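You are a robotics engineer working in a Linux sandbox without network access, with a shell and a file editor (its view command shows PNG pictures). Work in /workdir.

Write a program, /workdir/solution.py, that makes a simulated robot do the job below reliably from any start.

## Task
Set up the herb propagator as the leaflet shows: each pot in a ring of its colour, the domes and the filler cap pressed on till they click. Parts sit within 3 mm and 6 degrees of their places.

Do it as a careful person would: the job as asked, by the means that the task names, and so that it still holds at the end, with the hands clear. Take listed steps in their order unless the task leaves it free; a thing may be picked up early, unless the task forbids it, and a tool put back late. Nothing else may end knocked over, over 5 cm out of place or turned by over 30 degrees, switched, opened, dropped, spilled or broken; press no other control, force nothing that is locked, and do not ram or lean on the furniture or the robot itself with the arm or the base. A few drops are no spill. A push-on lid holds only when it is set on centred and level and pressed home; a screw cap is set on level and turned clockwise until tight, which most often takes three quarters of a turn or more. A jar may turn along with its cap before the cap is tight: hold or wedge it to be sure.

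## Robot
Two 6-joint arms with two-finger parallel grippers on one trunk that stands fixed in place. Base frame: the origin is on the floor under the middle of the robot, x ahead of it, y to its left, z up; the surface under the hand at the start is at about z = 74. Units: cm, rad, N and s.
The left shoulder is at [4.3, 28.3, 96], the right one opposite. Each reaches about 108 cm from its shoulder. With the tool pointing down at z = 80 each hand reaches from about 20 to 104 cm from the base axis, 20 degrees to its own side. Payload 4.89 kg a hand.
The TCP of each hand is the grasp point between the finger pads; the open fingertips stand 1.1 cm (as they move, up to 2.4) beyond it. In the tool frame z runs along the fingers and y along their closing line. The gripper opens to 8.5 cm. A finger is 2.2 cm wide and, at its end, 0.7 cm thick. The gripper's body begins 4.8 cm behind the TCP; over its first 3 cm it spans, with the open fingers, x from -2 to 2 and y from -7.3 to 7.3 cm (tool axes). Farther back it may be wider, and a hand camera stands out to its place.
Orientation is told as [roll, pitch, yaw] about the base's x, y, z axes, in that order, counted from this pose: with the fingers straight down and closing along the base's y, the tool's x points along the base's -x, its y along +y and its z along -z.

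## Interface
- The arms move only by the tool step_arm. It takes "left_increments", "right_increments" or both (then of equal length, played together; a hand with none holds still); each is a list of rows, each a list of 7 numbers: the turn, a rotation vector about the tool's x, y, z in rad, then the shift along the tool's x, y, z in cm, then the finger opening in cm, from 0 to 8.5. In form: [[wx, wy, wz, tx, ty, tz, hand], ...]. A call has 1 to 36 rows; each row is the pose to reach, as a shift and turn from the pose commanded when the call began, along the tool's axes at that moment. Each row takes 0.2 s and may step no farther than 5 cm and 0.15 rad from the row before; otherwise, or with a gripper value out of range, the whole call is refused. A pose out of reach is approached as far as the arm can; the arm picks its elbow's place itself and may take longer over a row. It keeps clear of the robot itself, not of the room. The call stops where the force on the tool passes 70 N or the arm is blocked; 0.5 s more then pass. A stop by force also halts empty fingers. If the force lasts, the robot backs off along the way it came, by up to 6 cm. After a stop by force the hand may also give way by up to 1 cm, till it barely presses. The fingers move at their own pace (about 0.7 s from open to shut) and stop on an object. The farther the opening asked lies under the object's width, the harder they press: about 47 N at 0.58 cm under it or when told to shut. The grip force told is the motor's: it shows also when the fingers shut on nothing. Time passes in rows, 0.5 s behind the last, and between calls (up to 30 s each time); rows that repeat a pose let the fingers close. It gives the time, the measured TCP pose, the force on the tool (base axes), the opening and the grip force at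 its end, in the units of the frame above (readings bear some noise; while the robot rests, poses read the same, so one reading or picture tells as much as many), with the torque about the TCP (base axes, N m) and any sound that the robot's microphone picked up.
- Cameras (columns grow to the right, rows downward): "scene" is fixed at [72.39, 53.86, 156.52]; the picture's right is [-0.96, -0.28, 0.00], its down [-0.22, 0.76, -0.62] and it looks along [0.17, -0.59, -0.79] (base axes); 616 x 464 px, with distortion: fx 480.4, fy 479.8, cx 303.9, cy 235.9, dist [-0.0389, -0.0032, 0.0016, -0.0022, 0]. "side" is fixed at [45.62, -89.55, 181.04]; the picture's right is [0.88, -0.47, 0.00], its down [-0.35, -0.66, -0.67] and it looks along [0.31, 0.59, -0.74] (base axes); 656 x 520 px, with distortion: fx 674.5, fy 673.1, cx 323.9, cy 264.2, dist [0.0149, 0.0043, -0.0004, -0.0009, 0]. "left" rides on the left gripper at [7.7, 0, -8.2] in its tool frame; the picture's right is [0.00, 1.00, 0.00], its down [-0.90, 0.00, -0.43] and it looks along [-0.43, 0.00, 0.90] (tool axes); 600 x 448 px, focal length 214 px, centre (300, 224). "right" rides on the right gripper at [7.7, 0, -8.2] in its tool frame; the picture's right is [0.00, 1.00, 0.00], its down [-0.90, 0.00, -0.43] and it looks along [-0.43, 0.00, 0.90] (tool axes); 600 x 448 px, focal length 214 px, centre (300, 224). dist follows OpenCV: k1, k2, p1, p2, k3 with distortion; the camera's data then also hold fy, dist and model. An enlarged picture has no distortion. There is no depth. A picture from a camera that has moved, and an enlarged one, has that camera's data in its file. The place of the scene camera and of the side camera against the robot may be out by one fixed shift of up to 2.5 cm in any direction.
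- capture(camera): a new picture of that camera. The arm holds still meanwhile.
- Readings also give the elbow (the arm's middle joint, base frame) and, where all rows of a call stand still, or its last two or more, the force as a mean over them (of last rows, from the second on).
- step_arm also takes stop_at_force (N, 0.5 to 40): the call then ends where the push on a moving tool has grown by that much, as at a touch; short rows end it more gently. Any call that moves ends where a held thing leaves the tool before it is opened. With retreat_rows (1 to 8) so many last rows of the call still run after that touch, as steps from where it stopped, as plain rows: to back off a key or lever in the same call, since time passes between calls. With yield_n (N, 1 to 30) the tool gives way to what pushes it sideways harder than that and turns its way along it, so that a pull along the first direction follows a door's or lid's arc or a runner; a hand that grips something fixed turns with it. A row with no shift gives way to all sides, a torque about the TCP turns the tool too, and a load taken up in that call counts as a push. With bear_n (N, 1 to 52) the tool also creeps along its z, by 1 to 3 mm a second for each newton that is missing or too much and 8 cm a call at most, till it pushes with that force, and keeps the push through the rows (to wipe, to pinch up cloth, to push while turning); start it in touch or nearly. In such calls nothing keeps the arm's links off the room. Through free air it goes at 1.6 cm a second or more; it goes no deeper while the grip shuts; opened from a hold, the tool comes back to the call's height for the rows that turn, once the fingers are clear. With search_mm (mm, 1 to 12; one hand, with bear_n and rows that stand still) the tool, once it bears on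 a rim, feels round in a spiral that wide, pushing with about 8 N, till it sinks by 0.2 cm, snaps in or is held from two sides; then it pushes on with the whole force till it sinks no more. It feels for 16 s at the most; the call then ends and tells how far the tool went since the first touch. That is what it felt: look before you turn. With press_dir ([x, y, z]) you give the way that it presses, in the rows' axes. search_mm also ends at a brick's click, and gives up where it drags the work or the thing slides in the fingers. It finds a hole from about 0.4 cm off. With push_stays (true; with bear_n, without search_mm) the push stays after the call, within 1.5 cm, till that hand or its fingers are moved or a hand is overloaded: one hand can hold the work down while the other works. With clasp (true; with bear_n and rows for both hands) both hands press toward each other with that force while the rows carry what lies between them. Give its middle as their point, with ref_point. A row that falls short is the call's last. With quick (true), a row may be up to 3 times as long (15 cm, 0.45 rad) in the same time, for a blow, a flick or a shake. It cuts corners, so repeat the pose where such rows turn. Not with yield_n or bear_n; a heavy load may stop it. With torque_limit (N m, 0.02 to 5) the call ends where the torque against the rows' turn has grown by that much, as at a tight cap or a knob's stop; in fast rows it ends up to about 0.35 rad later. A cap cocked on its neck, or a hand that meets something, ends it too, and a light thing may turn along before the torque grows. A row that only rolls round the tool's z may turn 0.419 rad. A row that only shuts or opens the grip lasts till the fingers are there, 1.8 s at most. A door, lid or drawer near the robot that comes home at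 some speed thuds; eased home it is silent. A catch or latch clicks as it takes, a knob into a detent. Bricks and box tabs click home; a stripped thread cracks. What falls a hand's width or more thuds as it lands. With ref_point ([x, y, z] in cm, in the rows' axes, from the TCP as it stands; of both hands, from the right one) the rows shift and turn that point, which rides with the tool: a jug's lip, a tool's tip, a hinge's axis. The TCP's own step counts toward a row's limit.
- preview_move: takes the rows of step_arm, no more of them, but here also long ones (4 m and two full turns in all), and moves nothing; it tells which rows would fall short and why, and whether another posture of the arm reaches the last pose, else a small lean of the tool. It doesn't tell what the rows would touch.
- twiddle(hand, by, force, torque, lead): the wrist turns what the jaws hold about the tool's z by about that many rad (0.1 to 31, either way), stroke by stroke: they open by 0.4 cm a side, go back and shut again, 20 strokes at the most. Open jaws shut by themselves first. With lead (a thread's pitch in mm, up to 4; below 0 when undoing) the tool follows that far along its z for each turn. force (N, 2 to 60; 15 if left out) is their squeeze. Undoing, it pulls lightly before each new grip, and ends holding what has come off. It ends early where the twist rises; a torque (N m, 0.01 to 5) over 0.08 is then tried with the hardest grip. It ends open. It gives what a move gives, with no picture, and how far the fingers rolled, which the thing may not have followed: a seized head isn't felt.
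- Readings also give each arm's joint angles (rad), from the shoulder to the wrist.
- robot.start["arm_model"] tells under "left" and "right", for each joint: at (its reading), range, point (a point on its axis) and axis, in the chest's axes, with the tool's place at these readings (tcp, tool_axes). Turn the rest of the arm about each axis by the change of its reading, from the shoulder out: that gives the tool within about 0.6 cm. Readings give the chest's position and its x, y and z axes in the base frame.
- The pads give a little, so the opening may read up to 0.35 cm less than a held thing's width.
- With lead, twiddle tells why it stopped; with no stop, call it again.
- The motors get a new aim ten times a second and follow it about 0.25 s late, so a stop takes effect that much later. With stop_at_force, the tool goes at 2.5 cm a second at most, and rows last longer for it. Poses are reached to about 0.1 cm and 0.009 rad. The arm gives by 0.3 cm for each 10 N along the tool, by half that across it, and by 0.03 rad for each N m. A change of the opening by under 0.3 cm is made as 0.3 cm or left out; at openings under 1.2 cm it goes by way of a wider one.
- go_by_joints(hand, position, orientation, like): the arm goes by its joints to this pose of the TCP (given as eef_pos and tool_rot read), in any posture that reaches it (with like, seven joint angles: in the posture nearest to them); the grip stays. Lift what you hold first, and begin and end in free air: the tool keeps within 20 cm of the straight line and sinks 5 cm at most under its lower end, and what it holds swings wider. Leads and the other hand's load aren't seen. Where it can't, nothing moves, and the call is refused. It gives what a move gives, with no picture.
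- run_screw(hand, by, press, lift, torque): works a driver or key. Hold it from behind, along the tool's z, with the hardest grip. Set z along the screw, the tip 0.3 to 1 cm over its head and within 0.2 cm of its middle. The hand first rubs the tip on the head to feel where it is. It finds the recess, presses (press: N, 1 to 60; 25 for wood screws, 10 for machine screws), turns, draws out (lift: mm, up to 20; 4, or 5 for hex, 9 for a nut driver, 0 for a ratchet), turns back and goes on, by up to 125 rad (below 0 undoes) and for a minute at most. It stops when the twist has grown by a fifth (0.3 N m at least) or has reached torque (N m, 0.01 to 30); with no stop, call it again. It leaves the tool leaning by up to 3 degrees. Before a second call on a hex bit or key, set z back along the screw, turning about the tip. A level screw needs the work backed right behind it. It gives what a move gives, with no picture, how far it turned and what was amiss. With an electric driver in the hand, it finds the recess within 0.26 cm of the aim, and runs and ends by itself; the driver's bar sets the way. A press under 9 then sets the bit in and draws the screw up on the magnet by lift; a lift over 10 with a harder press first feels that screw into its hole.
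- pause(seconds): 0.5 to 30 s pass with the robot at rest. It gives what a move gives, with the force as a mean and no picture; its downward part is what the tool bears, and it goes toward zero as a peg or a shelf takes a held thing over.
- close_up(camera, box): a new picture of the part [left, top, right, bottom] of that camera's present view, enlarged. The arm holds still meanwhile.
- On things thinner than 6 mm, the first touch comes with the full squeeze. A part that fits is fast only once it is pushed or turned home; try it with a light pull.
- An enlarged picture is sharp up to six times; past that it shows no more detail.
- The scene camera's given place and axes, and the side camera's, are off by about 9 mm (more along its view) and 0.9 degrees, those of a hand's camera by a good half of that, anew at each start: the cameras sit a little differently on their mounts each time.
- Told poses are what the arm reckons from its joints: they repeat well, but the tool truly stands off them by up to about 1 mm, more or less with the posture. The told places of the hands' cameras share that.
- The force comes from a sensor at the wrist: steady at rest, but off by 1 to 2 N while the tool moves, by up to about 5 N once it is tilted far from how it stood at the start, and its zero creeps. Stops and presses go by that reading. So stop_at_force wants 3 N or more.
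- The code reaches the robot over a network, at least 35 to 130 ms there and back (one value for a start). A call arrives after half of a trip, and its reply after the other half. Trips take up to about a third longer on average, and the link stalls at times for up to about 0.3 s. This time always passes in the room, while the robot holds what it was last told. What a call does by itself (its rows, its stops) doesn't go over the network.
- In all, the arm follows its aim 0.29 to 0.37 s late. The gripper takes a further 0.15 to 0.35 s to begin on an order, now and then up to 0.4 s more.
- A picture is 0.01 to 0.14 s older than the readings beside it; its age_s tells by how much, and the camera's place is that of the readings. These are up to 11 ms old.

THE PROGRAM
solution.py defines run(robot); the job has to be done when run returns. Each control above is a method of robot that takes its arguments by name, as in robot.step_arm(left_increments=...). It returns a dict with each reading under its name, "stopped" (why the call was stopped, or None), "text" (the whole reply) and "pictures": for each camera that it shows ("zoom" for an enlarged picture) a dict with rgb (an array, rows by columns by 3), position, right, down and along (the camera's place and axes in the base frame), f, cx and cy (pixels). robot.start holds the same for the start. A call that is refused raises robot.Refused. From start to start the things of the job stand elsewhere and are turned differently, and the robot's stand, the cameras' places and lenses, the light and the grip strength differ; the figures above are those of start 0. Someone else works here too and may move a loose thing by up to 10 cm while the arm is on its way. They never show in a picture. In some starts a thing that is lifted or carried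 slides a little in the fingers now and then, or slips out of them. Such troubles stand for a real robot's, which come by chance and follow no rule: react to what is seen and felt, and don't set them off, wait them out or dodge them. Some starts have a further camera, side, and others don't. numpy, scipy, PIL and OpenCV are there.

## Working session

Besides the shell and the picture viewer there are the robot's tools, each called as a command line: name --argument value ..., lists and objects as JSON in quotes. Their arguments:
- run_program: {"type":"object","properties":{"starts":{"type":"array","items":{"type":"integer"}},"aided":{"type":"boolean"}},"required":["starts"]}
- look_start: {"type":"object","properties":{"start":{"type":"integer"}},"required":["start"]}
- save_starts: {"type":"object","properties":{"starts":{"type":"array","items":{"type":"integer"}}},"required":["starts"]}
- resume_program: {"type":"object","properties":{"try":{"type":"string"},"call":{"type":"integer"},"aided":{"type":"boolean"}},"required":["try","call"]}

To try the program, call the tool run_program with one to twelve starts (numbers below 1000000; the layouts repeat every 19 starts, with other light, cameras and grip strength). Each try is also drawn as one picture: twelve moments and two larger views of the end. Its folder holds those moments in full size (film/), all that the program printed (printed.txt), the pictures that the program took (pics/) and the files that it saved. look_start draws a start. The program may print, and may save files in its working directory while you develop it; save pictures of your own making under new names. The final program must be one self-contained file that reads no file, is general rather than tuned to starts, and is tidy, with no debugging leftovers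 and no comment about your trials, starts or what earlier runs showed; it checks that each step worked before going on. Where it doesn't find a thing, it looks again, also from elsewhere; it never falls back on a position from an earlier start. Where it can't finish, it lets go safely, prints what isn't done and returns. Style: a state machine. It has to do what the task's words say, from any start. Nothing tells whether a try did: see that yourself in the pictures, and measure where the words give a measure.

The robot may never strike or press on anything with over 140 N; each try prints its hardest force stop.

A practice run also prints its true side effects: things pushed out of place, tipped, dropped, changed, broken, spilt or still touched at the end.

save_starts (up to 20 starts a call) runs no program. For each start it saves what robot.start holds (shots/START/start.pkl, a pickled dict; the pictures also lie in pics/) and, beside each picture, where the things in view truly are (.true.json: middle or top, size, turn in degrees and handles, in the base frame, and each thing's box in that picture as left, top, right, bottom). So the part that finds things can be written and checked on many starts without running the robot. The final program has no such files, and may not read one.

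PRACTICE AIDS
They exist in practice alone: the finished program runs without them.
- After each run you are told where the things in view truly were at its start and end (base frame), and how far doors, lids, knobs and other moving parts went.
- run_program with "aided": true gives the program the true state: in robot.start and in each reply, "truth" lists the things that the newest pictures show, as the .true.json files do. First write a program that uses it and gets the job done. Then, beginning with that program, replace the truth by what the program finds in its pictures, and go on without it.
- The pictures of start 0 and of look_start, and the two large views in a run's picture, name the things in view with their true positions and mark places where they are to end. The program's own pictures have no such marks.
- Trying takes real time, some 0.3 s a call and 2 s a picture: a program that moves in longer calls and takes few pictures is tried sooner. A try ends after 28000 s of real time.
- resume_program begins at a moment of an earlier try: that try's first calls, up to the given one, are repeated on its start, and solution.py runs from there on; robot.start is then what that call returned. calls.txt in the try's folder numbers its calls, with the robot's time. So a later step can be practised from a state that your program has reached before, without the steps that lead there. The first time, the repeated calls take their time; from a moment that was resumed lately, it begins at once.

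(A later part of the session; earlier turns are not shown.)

```bash
cd /workdir && cat src/c_job.py | head -520
```

```text
# ---------------------------------------------------------------- the job

HOVER, NEIGHBOUR_GAP = 2.0, 3.5
ARM_STIFFNESS = np.array([40.0, 40.0, 16.0])
PRESS_FORCES = (20, 31, 42, 53)
MOST_TRIES, MOST_FAILURES, MOST_SEARCHES, MOST_NUDGES, MOST_ROUNDS = 10, 3, 4, 4, 220
GOOD_FIT, SURE_FIT, POOR_FIT = 0.5, 0.6, 0.35
UPRIGHT = (1.0, 1.0, 0.25, 0.003, 0.003, 0.001)
STANDING = (1.0, 1.0, 0.01, 0.003, 0.003, 0.001)
SEATED = (0.3, 0.3, 0.15, 0.01, 0.01, 0.001)
FALLEN = (1.0, 1.0, 0.25, 0.05, 0.05, 0.05)
ANY_WAY = (1.0, 1.0, 1.0, 0.3, 0.3, 0.3)
SEARCH_SPOTS = ((82, 30), (98, 35), (80, 5), (78, 52), (102, 12), (102, 55), (66, 25))
CALIBRATION_VIEWS = ((-2.8, 0.7), (-2.8, 0.0), (-1.6, 0.1, 0.35), (-0.3, -0.3), (1.4, 0.1, -0.35))
THREE_SIDES = ((-1.5, 0.2, 0.4), (-2.7, 0.0), (-2.7, 0.75))


@dataclass(eq=False)
class Part:
    """A part that is not in its place yet, and from how far it was last measured."""
    model: Model
    pose: Pose
    seen_from: float = 0.0

    @property
    def middle(self):
        return self.model.middle(self.pose)

    @property
    def solids(self):
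        return self.model.placed(self.pose)

    @property
    def slack(self):
        return FALLEN if self.pose.lean > 0.1 or self.model is DECK else UPRIGHT


@dataclass(eq=False)
class Seat:
    """A place in the deck's frame; filled is where its part was seen once it was put there.

    With rakes, the part is only held there, to draw that one nearer.
    """
    model: Model
    where: str
    pose: Pose
    under: "Seat" = None
    rakes: Part = None
    filled: Pose = None
    clicked: bool = False
    tries: int = 0

    @property
    def done(self):
        return self.filled is not None and (self.clicked or not self.model.clicks)

    @property
    def workable(self):
        return not self.done and self.tries < MOST_TRIES and (self.under is None or self.under.done)

    @property
    def target(self):
        """What goes on or into another part follows that one."""
        if self.under and self.under.filled:
            return self.pose.shifted((self.under.filled.at - self.under.pose.at) * [1, 1, 0])
        return self.pose

    def takes(self, pose):
        """Whether a part at that pose sits in this place."""
        return (flat_distance(pose.at, self.target.at) < 0.35 and abs(pose.at[2] - self.pose.at[2]) < 0.5
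                and pose.lean < 0.08)


def leaflet_steps():
    deck = Seat(DECK, "in the trough", place(0, 0, 0))
    pots = [Seat(POTS[colour], f"in the {'back' if y > 0 else 'front'} {colour} ring", place(x, y, -3.0), deck)
            for colour, x, y in RINGS]
    domes = [Seat(DOME, "on the pot " + pot.where, pot.pose.shifted(4.8 * UP), pot) for pot in pots]
    tube = Seat(TUBE, "in LEVEL", place(*LEVEL, -3.2), deck)
    return [[deck], [Seat(CAP, "in FILL", place(*FILL, -0.8), deck)],
            pots, domes, [tube], [Seat(FLOAT, "in the gauge tube", place(*LEVEL, -3.4), tube)]]


def locate(model, picture, height, screens=lambda pose: ()):
    """The best fit of the deck or the trough anywhere in a picture, or None."""
    fits = [fit(model, guess, [picture], (2, 2, 0.6, 0.01, 0.01, 0.1), 2.0, screens(guess))
            for guess in sightings(model, picture, height, 8)]
    return next((found for found in best_first(fits) if found.score > GOOD_FIT), None)


class Job:
    """The state machine: each state is a method that returns the next one."""

    def __init__(self, robot):
        self.arms = [Arm(robot, "left"), Arm(robot, "right")]
        self.steps = leaflet_steps()
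        self.seats = sum(self.steps, [])
        self.table = TABLE_ABOUT
        self.base = None
        self.loose, self.unread = [], []
        self.clues, self.dead_ends, self.lost_at, self.failures = [], [], [], []
        self.seat = self.part = self.grip = self.held = None
        self.rounds = self.searches = self.misses = self.nudges = 0
        self.inspected = False

    def run(self):
        state = self.find_deck
        while state:
            state = state()

    # ------------------------------------------------------------ what is where

    @property
    def deck_is_in(self):
        return self.seats[0].done

    @property
    def floor(self):
        return self.table + TRAY_HEIGHT

    @property
    def present_step(self):
        """The places that are next in the leaflet's order."""
        return next(filter(None, ([seat for seat in step if seat.workable] for step in self.steps)), [])

    @property
    def wanted(self):
        """The kinds of part that the present step needs and that have yet to be found."""
        return [model for model in dict.fromkeys(seat.model for seat in self.present_step) if self.missing(model) > 0]

    def fitted(self, base, *without):
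        """The solids of the parts that are in the deck, were that at base."""
        return [solid for seat in self.seats[1:] if seat.filled and seat not in without
                for solid in seat.model.placed(base @ seat.filled)]

    def built(self, *without):
        """The solids of the propagator as it stands."""
        if self.base is None:
            return []
        return TROUGH.placed(self.base) + DECK.placed(self.base) * self.deck_is_in + self.fitted(self.base, *without)

    def standing(self, *without):
        return [solid for part in self.loose if part not in without for solid in part.solids]

    def obstacles(self, *without):
        return self.built(*without) + self.standing(*without)

    def look_alikes(self):
        """The known solids whose colours a fallen part's could be taken for."""
        return TROUGH.placed(self.base) + self.fitted(self.base) + self.standing()

    def holes(self):
        """The deck's coloured rings and its holes, through which the trough shows."""
        discs = [(2.9, x, y) for _, x, y in RINGS] + [(1.3, *FILL), (1.3, *LEVEL)]
        return [cylinder(radius, -0.1, 0, x, y).placed(self.base) for radius, x, y in discs if self.deck_is_in]

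    def missing(self, model):
        """How many parts of a kind are neither in their places nor known to stand elsewhere."""
        return (sum(seat.model is model and not seat.filled for seat in self.seats)
                - sum(part.model is model for part in self.loose))

    def note_parts(self, picture):
        """Bring the standing parts up to date with a picture; True if any stands in a new place."""
        propagator = block(30, 16, -LEDGE_HEIGHT, 0.6).placed(self.base)
        screens, changed = self.built() + [propagator], False
        fallen = self.standing(*(part for part in self.loose if part.slack is UPRIGHT or part.model is DECK))
        for model in dict.fromkeys(seat.model for seat in self.seats[1:] if not seat.filled):
            look_alikes = fallen + ([] if model in (CAP, FLOAT) else screens)
            if model in POTS.values():
                look_alikes += [block(30, 16, -1, 0.5).placed(part.pose) for part in self.loose if part.model is DECK]
            for guess in sightings(model, picture, self.table + 0.3, 30):
                mark = guess.point([[0, 0, model.marks.height]])
                mistaken = any(solid.crossed(picture.eye.at, mark, beyond=True)[0] for solid in look_alikes)
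                if picture.shows(mark, screens)[0] and not mistaken:
                    changed |= self.note_part(model, guess, picture, screens)
        return changed

    def note_part(self, model, guess, picture, screens):
        """Take a sighting in, unless it is far off, flat or no better than an earlier one; True if it is news."""
        sight = picture.eye.at - guess.point(model.marks.height * UP)
        distance = np.linalg.norm(sight)

        def stale(pose):
            part = self.known(model, pose, 0.9)
            return part and part.seen_from < 1.3 * distance

        if distance > 55 or sight[2] < 0.45 * distance or stale(guess):
            return False
        found = fit(model, guess, [picture], STANDING, screens=screens)
        known = self.known(model, found.pose, 2.0)
        if found.score < (GOOD_FIT if known else SURE_FIT) or stale(found.pose):
            return False
        news = not self.known(model, found.pose, 0.6)
        if known:
            known.pose, known.seen_from = found.pose, distance
        else:
            self.add_part(Part(model, found.pose, distance))
        return news

    def note_seated(self, model, pose):
        """Mark the place as filled in which a part sits, if it sits in one."""
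        local = self.base.inverse() @ pose
        for seat in self.seats[1:]:
            if seat.model is model and not seat.filled and seat.under.filled and seat.takes(local):
                seat.filled, self.searches, self.dead_ends = local, 0, []
                return True
        return False

    def known(self, model, pose, within):
        near = (part for part in self.loose if flat_distance(part.pose.at, pose.at) < within)
        return next((part for part in near if part.model is model), None)

    def add_part(self, new):
        """A part that is seen takes the place of whatever was thought to stand there."""
        self.loose = [part for part in self.loose if (part.model is DECK) != (new.model is DECK) or
                      flat_distance(part.middle, new.middle) > 0.3 * (part.model.width + new.model.width)] + [new]

    def doubt(self, part):
        """Forget where a part is, till that place has been examined."""
        self.loose = [other for other in self.loose if other is not part]
        self.clues.append((part.model, part.middle))

    def failed(self, part):
        """The tool's axes in the tries that failed where a part lies."""
        return [pose.axes for pose in self.failures if flat_distance(pose.at, part.middle) < 3]

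    def rests(self, model, pose):
        """Whether a part can lie still at that pose: on the table or on something else."""
        surface = pose.point(model.surface(0.8))
        gaps = [surface[:, 2].min() - self.floor] + [solid.distance(surface).min() for solid in self.obstacles()]
        return pose.point(model.edges)[:, 2].min() > self.table - 0.7 and min(gaps) < 0.6

    def resting_pose(self, model, spot, pictures):
        """How pictures from several sides show a part to lie near a spot, or None; upright if that fits as well."""
        if model is DECK:
            guesses = [guess for height in (1, 4, 7) for guess in sightings(DECK, pictures[1], self.table + height, 3)]
        else:
            guesses = any_way_up(model, spot, pictures, self.look_alikes(), self.table)[:60]
        screens = self.obstacles(*(seat.under for seat in self.seats if seat.model is model))
        rough = best_first(fit(model, guess, pictures, ANY_WAY, 1.5, screens) for guess in guesses)
        fits = best_first(fit(model, found.pose, pictures, ANY_WAY, 1.0, screens) for found in rough[:8])
        found = next((found for found in fits if found.score > 0.55 and self.rests(model, found.pose)), None)
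        if found and found.pose.lean < 0.7 and model is not DECK:
            foot = found.pose.point(model.height * UP) - model.height * UP
            upright = fit(model, Pose(foot), pictures, UPRIGHT, screens=screens)
            found = upright if upright.score > found.score - 0.08 else found
        return found and found.pose

    def measure(self, model, guess, slack, screens):
        """Fit a part to a close-up; None if it isn't there."""
        found = fit(model, guess, [self.arm.look(guess.point(model.points))], slack, screens=screens)
        return found.pose if found.score > (POOR_FIT if guess.lean > 0.5 else GOOD_FIT) else None

    def measure_base(self, picture, in_front=()):
        """Bring the propagator's place up to date; False if the picture doesn't show it."""
        model, height = DECK if self.deck_is_in else TROUGH, self.table + LEDGE_HEIGHT

        def screens(base):
            return [solid for solid in (*in_front, *self.standing(), *self.fitted(base)) if solid.top > height + 0.7]

        found = fit(model, place(*self.base.at[:2], height, self.base.yaw), [picture],
                    (1, 1, 0.1, 0.004, 0.004, 0.05), 0.8, screens(self.base))
        if found.score < GOOD_FIT:
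            found = locate(model, picture, height, screens)
        if found:
            self.base = found.pose
        return bool(found)

    def measure_held(self):
        """Bring the part's pose in the fingers up to date; False if the picture doesn't show it."""
        model, tool = self.seat.model, self.arm.pose
        picture = self.arm.look((tool @ self.held).point(model.points))
        slack = (0.4, 0.1, 0.4, 0.01, 0.03, 0.01) if model is not DECK else (0.5, 0.3, 0.5, 0.1, 0.1, 0.1)
        found = fit(model, picture.tool @ self.held, [picture], slack, frame=tool.axes)
        if found.score < SURE_FIT:
            pads = place(0, 0, fingertip(model.width) - 0.7)
            guesses = [pads @ Pose(slide * self.held.axis, turn([0, swing, 0])) @ pads.inverse() @ self.held
                       for swing in (-0.4, -0.2, 0, 0.2, 0.4) for slide in (0, -0.7)]
            fits = [fit(model, picture.tool @ guess, [picture], slack, 1.0, frame=tool.axes) for guess in guesses]
            found = best_first([found, *fits])[0]
        if found.score > GOOD_FIT:
            self.held = picture.tool.inverse() @ found.pose
        return found.score > GOOD_FIT

    def unseated(self, pictures, least_seen=0):
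        """The filled places whose topmost part the pictures don't show sitting there."""
        places = []
        for seat in self.seats[1:]:
            if seat.filled and not any(other.under is seat and other.filled for other in self.seats):
                screens = self.built(seat, seat.under)
                found = fit(seat.model, self.base @ seat.filled, pictures, UPRIGHT, screens=screens)
                sits = found.score > POOR_FIT and seat.takes(self.base.inverse() @ found.pose)
                if found.seen.sum() >= least_seen and not sits:
                    places.append(seat)
        return places

    def free_spots(self):
        """Places on the table in front of the propagator and behind it, the clearest first."""
        spots = self.base.point([[x, y, -LEDGE_HEIGHT] for y in (-14, 14) for x in (0, 9, -9)])
        room = np.min([solid.distance(spots + 3 * UP) for solid in self.obstacles()], axis=0)
        return spots[np.argsort(-np.minimum(room, 6), kind="stable")]

    def on_the_deck(self, part):
        return (np.abs(self.base.local(part.middle)[:2]) < [15, 8]).all()

    def blocked(self, seat, part):
        """Whether another loose part lies on a place in the deck."""
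        spot = self.base.point(seat.pose.at)
        return any(flat_distance(other.middle, spot) < 4.5 for other in self.loose if other is not part)

    # ------------------------------------------------------------ getting about

    @property
    def ready_arms(self):
        """The arms whose cameras are calibrated, the one at work first."""
        return [arm for arm in (self.arm, self.other(self.arm)) if arm.camera.calibrated]

    def other(self, arm):
        return self.arms[arm is self.arms[0]]

    def take_arm(self, arm):
        """Send the other arm to its rest if it is in the way."""
        self.arm = self.other(arm)
        if np.linalg.norm(self.arm.pose.at - self.arm.rest_pose().at) > 2:
            self.travel(self.arm.rest_pose())
        self.arm = arm

    def nearest_arm(self, spot, head_start=0.0):
        return min(self.ready_arms, key=lambda arm: flat_distance(spot, arm.base) - head_start * (arm is self.arm))

    def take_arm_for(self, spot):
        self.take_arm(self.nearest_arm(spot, 8.0))

    def travel(self, goal, opening=None):
        """Go up, across above everything near the way, and gently down."""
        arm, start = self.arm, self.arm.pose
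        points = hand_points(arm.gap // 1, arm.gap // 1)
        if self.held:
            points = np.vstack([points, self.held.point(self.seat.model.points)])
        way = np.linspace(start.at, goal.at, 30)
        span = 18 if self.held and self.seat.model is DECK else 10
        near = [solid for solid in self.obstacles() if flat_distance(way, solid.pose.at).min() < span + solid.half[0]]
        height = max([solid.top for solid in near] + [self.table + 7]) + HOVER
        up, over = (pose.shifted(max(height - pose.point(points)[:, 2].min(), 0) * UP) for pose in (start, goal))
        if up.at[2] > start.at[2] + 0.3 and not arm.move(up, step=2.5):
            return False
        if over.at[2] < goal.at[2] + 0.3:
            return arm.move(goal, opening=opening)
        return arm.move(over, opening=opening) and arm.move(goal, step=1.0, stop_at_force=15)

    def view(self, target, distance=30.0, turned=-2.7, pitch=0.4, roll=0.0, enlarge=None):
        self.travel(self.arm.vantage(target, distance, turned, pitch, roll), FULLY_OPEN)
        return self.arm.look(enlarge)

    def search_views(self, arms):
        for x, y in SEARCH_SPOTS:
            for arm in arms:
                self.take_arm(arm)
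                yield self.view(np.array([x, y * arm.sign, self.table]), 32.0)

    def hunting_views(self):
        """Views from where a part was lost, then from all over the table."""
        for spot in self.lost_at:
            self.take_arm_for(spot)
            yield self.view(spot)
        yield from self.search_views(self.ready_arms)

    def calibrate(self, deck):
        """Fit the hand camera's place together with the deck's; False if the pictures disagree."""
        camera = self.arm.camera
        pictures = [self.view(deck.at, 25.0, *angles) for angles in CALIBRATION_VIEWS]
        found = fit(DECK, deck, pictures, (2, 2, 0.1, 0.01, 0.01, 0.1), 2.0, camera=camera)
        camera.calibrated = found.score > 0.85
        if not camera.calibrated:
            camera.mount = CAMERA_MOUNT
            return False
        camera.gain = np.mean([white_gain(picture, found.pose) for picture in pictures], axis=0)
        if self.deck_is_in:
            self.base = found.pose
        else:
            self.loose, self.table = [Part(DECK, found.pose)], found.pose.at[2] - DECK_THICKNESS - TRAY_HEIGHT
        self.unread += pictures
        return True

    def hover_over(self, model, pose, tool):
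        """The tool's pose lifted till the fingertips are clear above the part."""
        top = max(pose.point(model.points)[:, 2].max(), self.table + 6)
        return tool.shifted((top + HOVER - tool.point(hand_points(model.width, model.width))[:, 2].min()) * UP)

    def let_go(self):
        arm, model = self.arm, self.seat.model
        self.part, self.held = Part(model, arm.pose @ self.held), None
        arm.grip(model.width + FINGER_PLAY)
        arm.rise(self.hover_over(model, self.part.pose, arm.pose).at[2] - arm.pose.at[2])

    def take_hold(self, pose):
        """Shut the fingers on the part at that pose; its pose in them, or None if they missed it."""
        arm, model = self.arm, self.seat.model
        arm.grip(model.width - model.squeeze)
        if not arm.holds(model):
            arm.grip(model.width + FINGER_PLAY)
            return None
        held = arm.pose.inverse() @ pose
        return held.shifted([0, -held.point([model.grip_x, 0, model.band[0]])[1], 0])

    def seat_tool(self):
        """Where the tool has to be for the held part to be home."""
        return self.base @ self.seat.target @ self.grip.spin @ self.held.inverse()

    # ------------------------------------------------------------ planning

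    def part_site(self, part, *without):
        lowest = part.pose.point(part.model.edges)[:, 2].min()
        floor = np.clip(lowest - 0.25, self.table - 0.1, self.floor) if part.pose.lean > 0.5 else self.floor
        return Site(part.pose, self.obstacles(*without), floor, self.failed(part))

    def seat_site(self, seat, part):
        goal = (self.base @ seat.target).shifted(0.6 * UP * (seat.model in POTS.values()))
        return Site(goal, [] if seat.model is DECK else self.obstacles(part, seat.under), self.floor)

    def plan(self, part, seat):
        """The best way to bring a part to a place, by one hand or else by both; None if there is none."""
        arms, start, goal = self.ready_arms, self.part_site(part), self.seat_site(seat, part)
        grips = [grip for arm in arms if (grip := plan_grip(arm, part.model, start, goal))]
        if part.pose.lean > 0.5 and len(arms) == 2 and not any(grip.cost < 3 for grip in grips):
            point = np.array([self.base.at[0] - 15, 0, self.table + 19])
            ways = [plan_hand_over(*pair, part.model, start, goal, point) for pair in (arms, arms[::-1])]
            grips += filter(None, ways)
        grips.sort(key=lambda grip: grip.cost + 0.15 * (grip.arm is not self.arm) + bool(grip.next_grip))
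        return grips[0] if grips else None

    def settle_on(self, part, seat):
        """Make it the next task to bring a part to a place; False if there is no way to."""
        grip = len(self.failed(part)) < MOST_FAILURES and self.plan(part, seat)
        if grip:
            self.part, self.seat, self.grip = part, seat, grip
        return bool(grip)

    # ------------------------------------------------------------ states: finding things

    def find_deck(self):
        for picture in self.search_views(self.arms):
            self.arm.camera.gain = white_gain(picture)
            found = locate(DECK, picture, self.floor + DECK_THICKNESS)
            if found:
                self.arm.camera.gain = white_gain(picture, found.pose)
                if self.calibrate(place(*found.pose.at[:2], self.floor + DECK_THICKNESS, found.pose.yaw)):
                    return self.find_trough
        return self.finish

    def find_trough(self):
        height = self.table + LEDGE_HEIGHT
        for y in (0, 25, -25):
            found = locate(TROUGH, self.view(np.array([82, y, self.table]), 32.0), height, lambda pose: self.standing())
            if found:
                guess = place(*found.pose.at[:2], height, found.pose.yaw)
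                pictures = [self.view(guess.at, 22.0, *angles, enlarge=guess.point(TROUGH.points))
                            for angles in ((-2.8, 0.25), (-2.3, 0.3))]
                found = fit(TROUGH, guess, pictures, (1, 1, 0.01, 0.0003, 0.0003, 0.05), 1.0, self.standing())
                if found.score > SURE_FIT:
                    self.base = found.pose
                    return self.choose
        return self.finish

    def calibrate_other(self):
        self.take_arm(next(arm for arm in self.arms if not arm.camera.calibrated))
        for distance in (28.0, 36.0, 32.0):
            picture = self.view(self.base.at, distance)
            self.arm.camera.gain = white_gain(picture)
            found = fit(DECK, self.base, [picture], (2, 2, 0.6, 0.01, 0.01, 0.1), 2.0)
            if found.score < GOOD_FIT:
                found = locate(DECK, picture, self.base.at[2])
            if found:
                self.arm.camera.gain = white_gain(picture, found.pose)
                if self.calibrate(place(*found.pose.at[:2], self.base.at[2], found.pose.yaw)):
                    return self.choose
        return self.finish

    def choose(self):
        """Decide what is next: to clear up a doubt, to press, to look for parts or to fetch one."""
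        self.rounds += 1
        if self.rounds > MOST_ROUNDS:
            return self.finish
        while self.unread:
            self.note_parts(self.unread.pop(0))
        self.clues = [(model, spot) for model, spot in self.clues if self.missing(model) > 0]
        if self.clues:
            return self.examine
        seats = self.present_step
        if not seats:
            return self.finish if self.inspected or not self.deck_is_in else self.inspect
        if self.deck_is_in and not all(arm.camera.calibrated for arm in self.arms):
            return self.calibrate_other
        self.seat = next((seat for seat in seats if seat.filled), None)
        if self.seat:
            return self.press
        return self.search if self.wanted and not self.searches else self.pick

    def pick(self):
        """Pick the nearest part of the present step, the farthest place for it and the way to hold it."""
        def shoulder(part):
            return min((arm.base for arm in self.arms), key=lambda base: flat_distance(part.middle, base))

        def urgency(part):
            return len(self.failed(part)), not self.on_the_deck(part), flat_distance(part.middle, shoulder(part))

        seats = self.present_step
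        parts = sorted((part for part in self.loose if any(seat.model is part.model for seat in seats)), key=urgency)
        for part in parts:
            for seat in sorted(seats, key=lambda seat: -flat_distance(self.base.point(seat.pose.at), shoulder(part))):
                if seat.model is part.model and not self.blocked(seat, part) and self.settle_on(part, seat):
                    return self.approach
        if self.wanted and self.searches < MOST_SEARCHES:
            return self.hunt
        for self.part in sorted(parts, key=lambda part: part.pose.lean < 0.5):
            if len(self.failed(self.part)) <= MOST_FAILURES:
                return self.make_room
```

```bash
cd /workdir && sed -n 520,870p src/c_job.py
```

```text
                return self.make_room
        for seat in seats:
            seat.tries = MOST_TRIES
        self.searches = 0
        return self.choose

    def search(self):
        """Look over the table till every part of the present step is seen standing."""
        self.searches += 1
        for picture in self.search_views(self.ready_arms):
            self.note_parts(picture)
            if not self.wanted:
                return self.choose
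        return self.hunt

    def hunt(self):
        """Look for a missing part's colour where nothing is known to be, and for parts that were knocked."""
        self.searches += 1
        for picture in self.hunting_views():
            if flat_distance(picture.eye.at, self.base.at) < 20:
                self.measure_base(picture)
            tiles = self.arm.tiles()
            for part in list(self.loose):
                if any(flat_distance(part.middle, spot) < 18 for spot in self.lost_at):
                    found = fit(part.model, part.pose, tiles, STANDING, screens=self.obstacles(part))
                    moved = found.score < GOOD_FIT or flat_distance(found.pose.at, part.pose.at) > 0.7
                    if moved and found.seen.sum() > 30:
                        self.doubt(part)
            known = self.look_alikes() + self.holes()
            for model in self.wanted:
                spots = [spot for tile in tiles for spot in stray_spots(model, tile, self.table + 2.5, known)]
                new = [spot for _, spot in sorted(spots, key=lambda spot: -spot[0])
                       if not any(flat_distance(spot, old) < 4 for old in self.dead_ends)]
                self.clues[:0] = [(model, spot) for spot in new[:4]]
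            if self.clues:
                break
        self.lost_at = []
        return self.choose

    def examine(self):
        """Look at a spot from three sides to find how a part lies there, if one does."""
        model, spot = self.clues.pop(0)
        if any(flat_distance(spot, old) < 2 for old in self.dead_ends):
            return self.choose
        self.take_arm_for(spot)
        distance, around = (30.0, None) if model is DECK else (22.0, spot + 7 * np.vstack([np.eye(3), -np.eye(3)]))
        pictures = [self.view(spot, distance, *angles, enlarge=around) for angles in THREE_SIDES]
        if self.deck_is_in and flat_distance(spot, self.base.at) < 17:
            self.measure_base(self.arm.look())
        pose = self.resting_pose(model, spot, pictures)
        if pose is None:
            self.dead_ends.append(spot)
        elif not self.note_seated(model, pose):
            self.add_part(Part(model, pose))
        return self.choose

    # ------------------------------------------------------------ states: moving a part

    def approach(self):
        """Hover over the part and see that it, and what is round it, still stand where they did."""
        part, model = self.part, self.part.model
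        self.take_arm(self.grip.arm)
        if not self.travel(self.hover_over(model, part.pose, part.pose @ self.grip.tool), model.width + FINGER_PLAY):
            self.travel(self.arm.rest_pose())
            return self.give_up_grip
        if self.note_parts(self.arm.look()):
            return self.choose
        pose = self.measure(model, part.pose, part.slack, self.obstacles(part))
        if pose is None:
            return self.give_up_grip
        part.pose = pose
        return self.grasp

    def grasp(self):
        arm, part, model = self.arm, self.part, self.part.model
        goal = part.pose @ self.grip.tool
        hover = self.hover_over(model, part.pose, goal)
        arm.feel(hover.shifted(-HOVER / 2 * UP), goal)
        pose = self.measure(model, part.pose, np.multiply(part.slack, 0.55), self.obstacles(part))
        if pose and flat_distance(pose.at, part.pose.at) < 0.6 and arm.pose.at[2] < goal.at[2] + 0.4:
            part.pose, goal = pose, pose @ self.grip.tool
            if flat_distance(goal.at, arm.pose.at) > 0.2:
                arm.feel(goal)
            self.held = self.take_hold(part.pose)
            if self.held:
                self.loose.remove(part)
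                self.seat.tries += 1
                self.misses, self.inspected, self.seat.clicked = 0, False, False
                return self.hand_over if self.grip.next_grip else self.carry
        arm.rise(hover.at[2] - arm.pose.at[2])
        return self.give_up_grip

    def hand_over(self):
        """Hold a part that had fallen over out to the other hand, which takes it the right way up."""
        giver, grip, model = self.arm, self.grip.next_grip, self.seat.model
        arrived = self.travel(self.grip.meeting @ self.held.inverse())
        if not giver.holds(model):
            return self.lost
        if not arrived:
            return self.put_down
        self.measure_held()
        pose = giver.pose @ self.held
        goal, self.arm = pose @ grip.tool, grip.arm
        lined_up = self.arm.move(goal.shifted(-STAND_OFF * goal.axis), opening=model.width + FINGER_PLAY)
        held = lined_up and self.arm.feel(goal) and self.take_hold(pose)
        if held:
            giver.grip(model.width + FINGER_PLAY)
        leaving, self.arm = (giver, grip.arm) if held else (grip.arm, giver)
        leaving.draw_back()
        leaving.move(leaving.rest_pose())
        if not held:
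            return self.put_down
        self.held, self.grip = held, grip
        self.part.pose = Pose(self.free_spots()[0], (self.base @ grip.spin).axes)
        return self.carry

    def carry(self):
        """Bring the part over its place; the deck stops short, where the trough still shows."""
        if self.seat.rakes:
            return self.rake
        if self.seat not in self.seats:
            self.part.pose = self.base @ self.seat.pose @ self.grip.spin
            return self.put_down
        goal = self.seat_tool().shifted((self.seat.model.depth + HOVER) * UP)
        if self.seat.model is DECK:
            goal = goal.shifted(14 * UP - 13 * self.base.axes[:, 1])
        arrived = self.travel(goal)
        if not self.arm.holds(self.seat.model):
            return self.lost
        return self.align if arrived else self.put_down

    def align(self):
        """Measure the place and the held part from the same spot and line them up."""
        arm, model = self.arm, self.seat.model
        for _ in range(4):
            before, upright = self.base, self.seat_tool().axis
            if not self.measure_base(arm.look(), model.placed(arm.pose @ self.held)) or not self.measure_held():
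                return self.put_down
            if model is DECK and flat_distance(before.point(TROUGH.points), self.base.point(TROUGH.points)).max() < 1.2:
                self.base = before
            goal = self.seat_tool().shifted((model.depth + HOVER) * UP)
            if goal.axis @ upright < np.cos(0.25):
                return self.put_down
            off = flat_distance(goal.at, arm.pose.at)
            if off < 0.5:
                return self.insert
            self.travel(goal) if off > 2 else arm.move(goal)
            if not arm.holds(model):
                return self.lost
            if model is DECK:
                break
        return self.insert

    def insert(self):
        arm, model = self.arm, self.seat.model
        home, arm.clicked = self.seat_tool(), False
        arm.feel(home.shifted((model.depth + 0.8) * UP), home.shifted(model.shy * UP))
        if not arm.holds(model):
            return self.lost
        if arm.pose.at[2] - home.at[2] < max(0.45, 0.35 * model.depth, model.shy + 0.2):
            self.let_go()
            self.seat.clicked = arm.clicked
            return self.check if model is not DECK else self.check_deck
        self.misses += 1
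        arm.rise(home.at[2] + model.depth + HOVER - arm.pose.at[2])
        return self.carry if self.misses < {DECK: 1, DOME: 2}.get(model, 4) else self.put_down

    def check_deck(self):
        """See that the deck lies level on the trough's ledges."""
        found = fit(DECK, self.base, [self.arm.look()], (1, 1, 0.5, 0.05, 0.05, 0.05), 0.8)
        if found.score > GOOD_FIT and found.pose.lean < 0.014 and abs(found.pose.at[2] - self.base.at[2]) < 0.35:
            self.base, self.table, self.seat.filled = found.pose, found.pose.at[2] - LEDGE_HEIGHT, self.seat.pose
            self.searches = 0
            return self.choose
        self.loose.append(Part(DECK, found.pose))
        return self.find_trough

    def check(self):
        """See that the part sits in its place."""
        seat, model = self.seat, self.seat.model
        if self.measure_base(self.arm.look(), model.placed(self.base @ seat.target)):
            pose = self.measure(model, self.base @ seat.target, SEATED, self.built(seat, seat.under))
            if pose and self.note_seated(model, pose):
                return self.choose
        self.doubt(self.part)
        return self.inspect

    def press(self):
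        """Push the part home with the shut fingertips, a little harder each time, till it clicks."""
        seat = self.seat
        seat.tries += 1
        top = Pose((self.base @ seat.filled).point(seat.model.height * UP))
        for arm in self.ready_arms:
            touch = plan_press(arm, Site(top, self.obstacles(seat), self.floor))
            if touch:
                break
        else:
            return self.choose
        self.take_arm(arm)
        if flat_distance(touch.at, arm.pose.at) > 3:
            self.travel(touch.shifted(HOVER * UP))
        arm.move(touch.shifted(HOVER * UP), opening=0)
        arm.grip(0)
        arm.clicked, unloaded, pushed = False, arm.force, -PRESS_FORCES[0] * UP / ARM_STIFFNESS
        arm.move(touch.shifted(0.8 * UP), touch.shifted(pushed), step=0.45, stop_at_force=36)
        for force in PRESS_FORCES[1:]:
            if arm.clicked or arm.pose.at[2] < touch.at[2] - 0.8:
                break
            more = np.clip((arm.force - unloaded - force * UP) / ARM_STIFFNESS, [-0.2, -0.2, -1.1], 0.2)
            arm.move(arm.pose.shifted(more), step=0.5)
            pushed += more
        arm.move(arm.pose.shifted(-pushed), arm.pose.shifted(HOVER * UP - pushed), step=1.0)
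        seat.clicked = arm.clicked
        if seat.clicked:
            return self.check_others
        arm.grip(seat.model.width + FINGER_PLAY)
        self.part, seat.filled = Part(seat.model, self.base @ seat.filled), None
        self.misses += 1
        if self.misses % 3 or seat.tries >= MOST_TRIES - 2:
            return self.check
        self.loose.append(self.part)
        return self.choose

    def check_others(self):
        """See that pressing has left the other parts in their places."""
        picture = self.arm.look()
        return self.choose if self.measure_base(picture) and not self.unseated([picture], 40) else self.inspect

    # ------------------------------------------------------------ states: trouble and the end

    def give_up_grip(self):
        """Remember that this grip failed, and have the part examined."""
        self.failures.append(Pose(self.part.middle, (self.part.pose @ self.grip.tool).axes))
        self.doubt(self.part)
        return self.choose

    def put_down(self):
        """Set the held part down where it came from, or aside."""
        arm, model = self.arm, self.seat.model
        home = self.part.pose @ self.held.inverse()
        self.travel(home.shifted((2 + HOVER) * UP))
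        arm.feel(home.shifted(-0.3 * UP))
        if not arm.holds(model):
            return self.lost
        self.let_go()
        if model is DECK:
            self.loose.append(self.part)
            return self.find_trough
        self.doubt(self.part)
        if self.seat not in self.seats:
            return self.choose
        spot = self.base.point(self.seat.pose.at)
        self.clues += [(model, spot) for model in dict.fromkeys(seat.model for seat in self.seats if seat.tries)]
        self.dead_ends = []
        return self.inspect

    def make_room(self):
        """Set aside the nearest neighbour of a part that can't be gripped where it lies."""
        surface = self.part.pose.point(self.part.model.surface(1.0))
        gaps = {other: min(solid.distance(surface).min() for solid in other.solids) for other in self.loose
                if other is not self.part and other.slack is UPRIGHT and other.model not in (TUBE, FLOAT)}
        for other in sorted((other for other in gaps if gaps[other] < NEIGHBOUR_GAP), key=gaps.get):
            for spot in self.free_spots()[:2]:
                if self.settle_on(other, Seat(other.model, "aside", Pose(self.base.local(spot)))):
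                    return self.approach
        return self.fetch_rake

    def fetch_rake(self):
        """Have the float taken as a rake for a part that lies too far off."""
        far, arm = self.part, self.nearest_arm(self.part.middle)
        if self.nudges >= MOST_NUDGES or flat_distance(far.middle, arm.base) < FAR_OFF or far.model is DECK:
            return self.nudge
        views = self.search_views(self.ready_arms)
        while self.missing(FLOAT) > 0 and (picture := next(views, None)):
            self.note_parts(picture)
        for rod in (part for part in self.loose if part.model is FLOAT and part.slack is UPRIGHT):
            for pose in rake_poses(arm, far.model, self.part_site(far, far)):
                if self.settle_on(rod, Seat(FLOAT, "as a rake", self.base.inverse() @ pose, rakes=far)):
                    return self.approach
        return self.nudge

    def rake(self):
        """Draw the far part nearer with the side of the float."""
        arm, far, start = self.arm, self.seat.rakes, self.seat_tool()
        stroke = RAKE_STROKE * (self.base @ self.seat.pose).axes[:, 0]
        self.nudges += 1
        if self.travel(start.shifted(6 * UP)) and arm.feel(start):
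            arm.feel(start.shifted(stroke))
            far.pose = far.pose.shifted(0.8 * (arm.pose.at - start.at))
            arm.move(arm.pose.shifted(-0.15 * stroke), step=1.0)
        self.doubt(far)
        self.dead_ends, self.searches = [], 0
        return self.put_down if arm.holds(FLOAT) else self.lost

    def nudge(self):
        """Push a part that can't be gripped where it lies a little way with the shut fingertips."""
        part, arm = self.part, self.nearest_arm(self.part.middle)
        allowed = self.nudges < MOST_NUDGES and part.model is not DECK and not self.on_the_deck(part)
        push = allowed and plan_nudge(arm, part.model, self.part_site(part, part))
        self.failures.append(Pose(part.middle, push[0].axes if push else np.eye(3)))
        if not push:
            self.doubt(part)
            return self.choose
        start, shift = push
        self.nudges += 1
        self.take_arm(arm)
        if self.travel(self.hover_over(part.model, part.pose, start), opening=0):
            arm.grip(0)
            touched = not arm.feel(start)
            arm.feel(arm.pose.shifted(0.3 * UP * touched), arm.pose.shifted(0.3 * UP * touched + shift))
            arm.move(arm.pose.shifted(-0.2 * shift), step=1.0)
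        self.loose.remove(part)
        return self.lost

    def lost(self):
        """The part has left the fingers."""
        self.held = None
        self.arm.rise(4)
        self.lost_at, self.dead_ends, self.searches = [np.r_[self.arm.pose.at[:2], self.table]], [], 0
        return self.hunt

    def inspect(self):
        """See from two sides that the topmost part in each place still sits there."""
        self.take_arm_for(self.base.at)
        pictures = [self.view(self.base.at, 24.0, *angles) for angles in THREE_SIDES[1:]]
        if not self.measure_base(pictures[0]) and not self.measure_base(self.view(self.base.at, 38.0, -2.0)):
            return self.finish
        for seat in self.unseated(pictures):
            self.doubt(Part(seat.model, self.base @ seat.filled))
            seat.filled = None
        self.inspected = True
        return self.choose

    def finish(self):
        for arm in self.arms:
            self.arm = arm
            self.travel(arm.rest_pose())
        undone = [f"{seat.model.name} {seat.where}" for seat in self.seats if not seat.done]
        print("Not done: " + "; ".join(undone) if undone else "The propagator is set up.")


def run(robot):
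    Job(robot).run()
```

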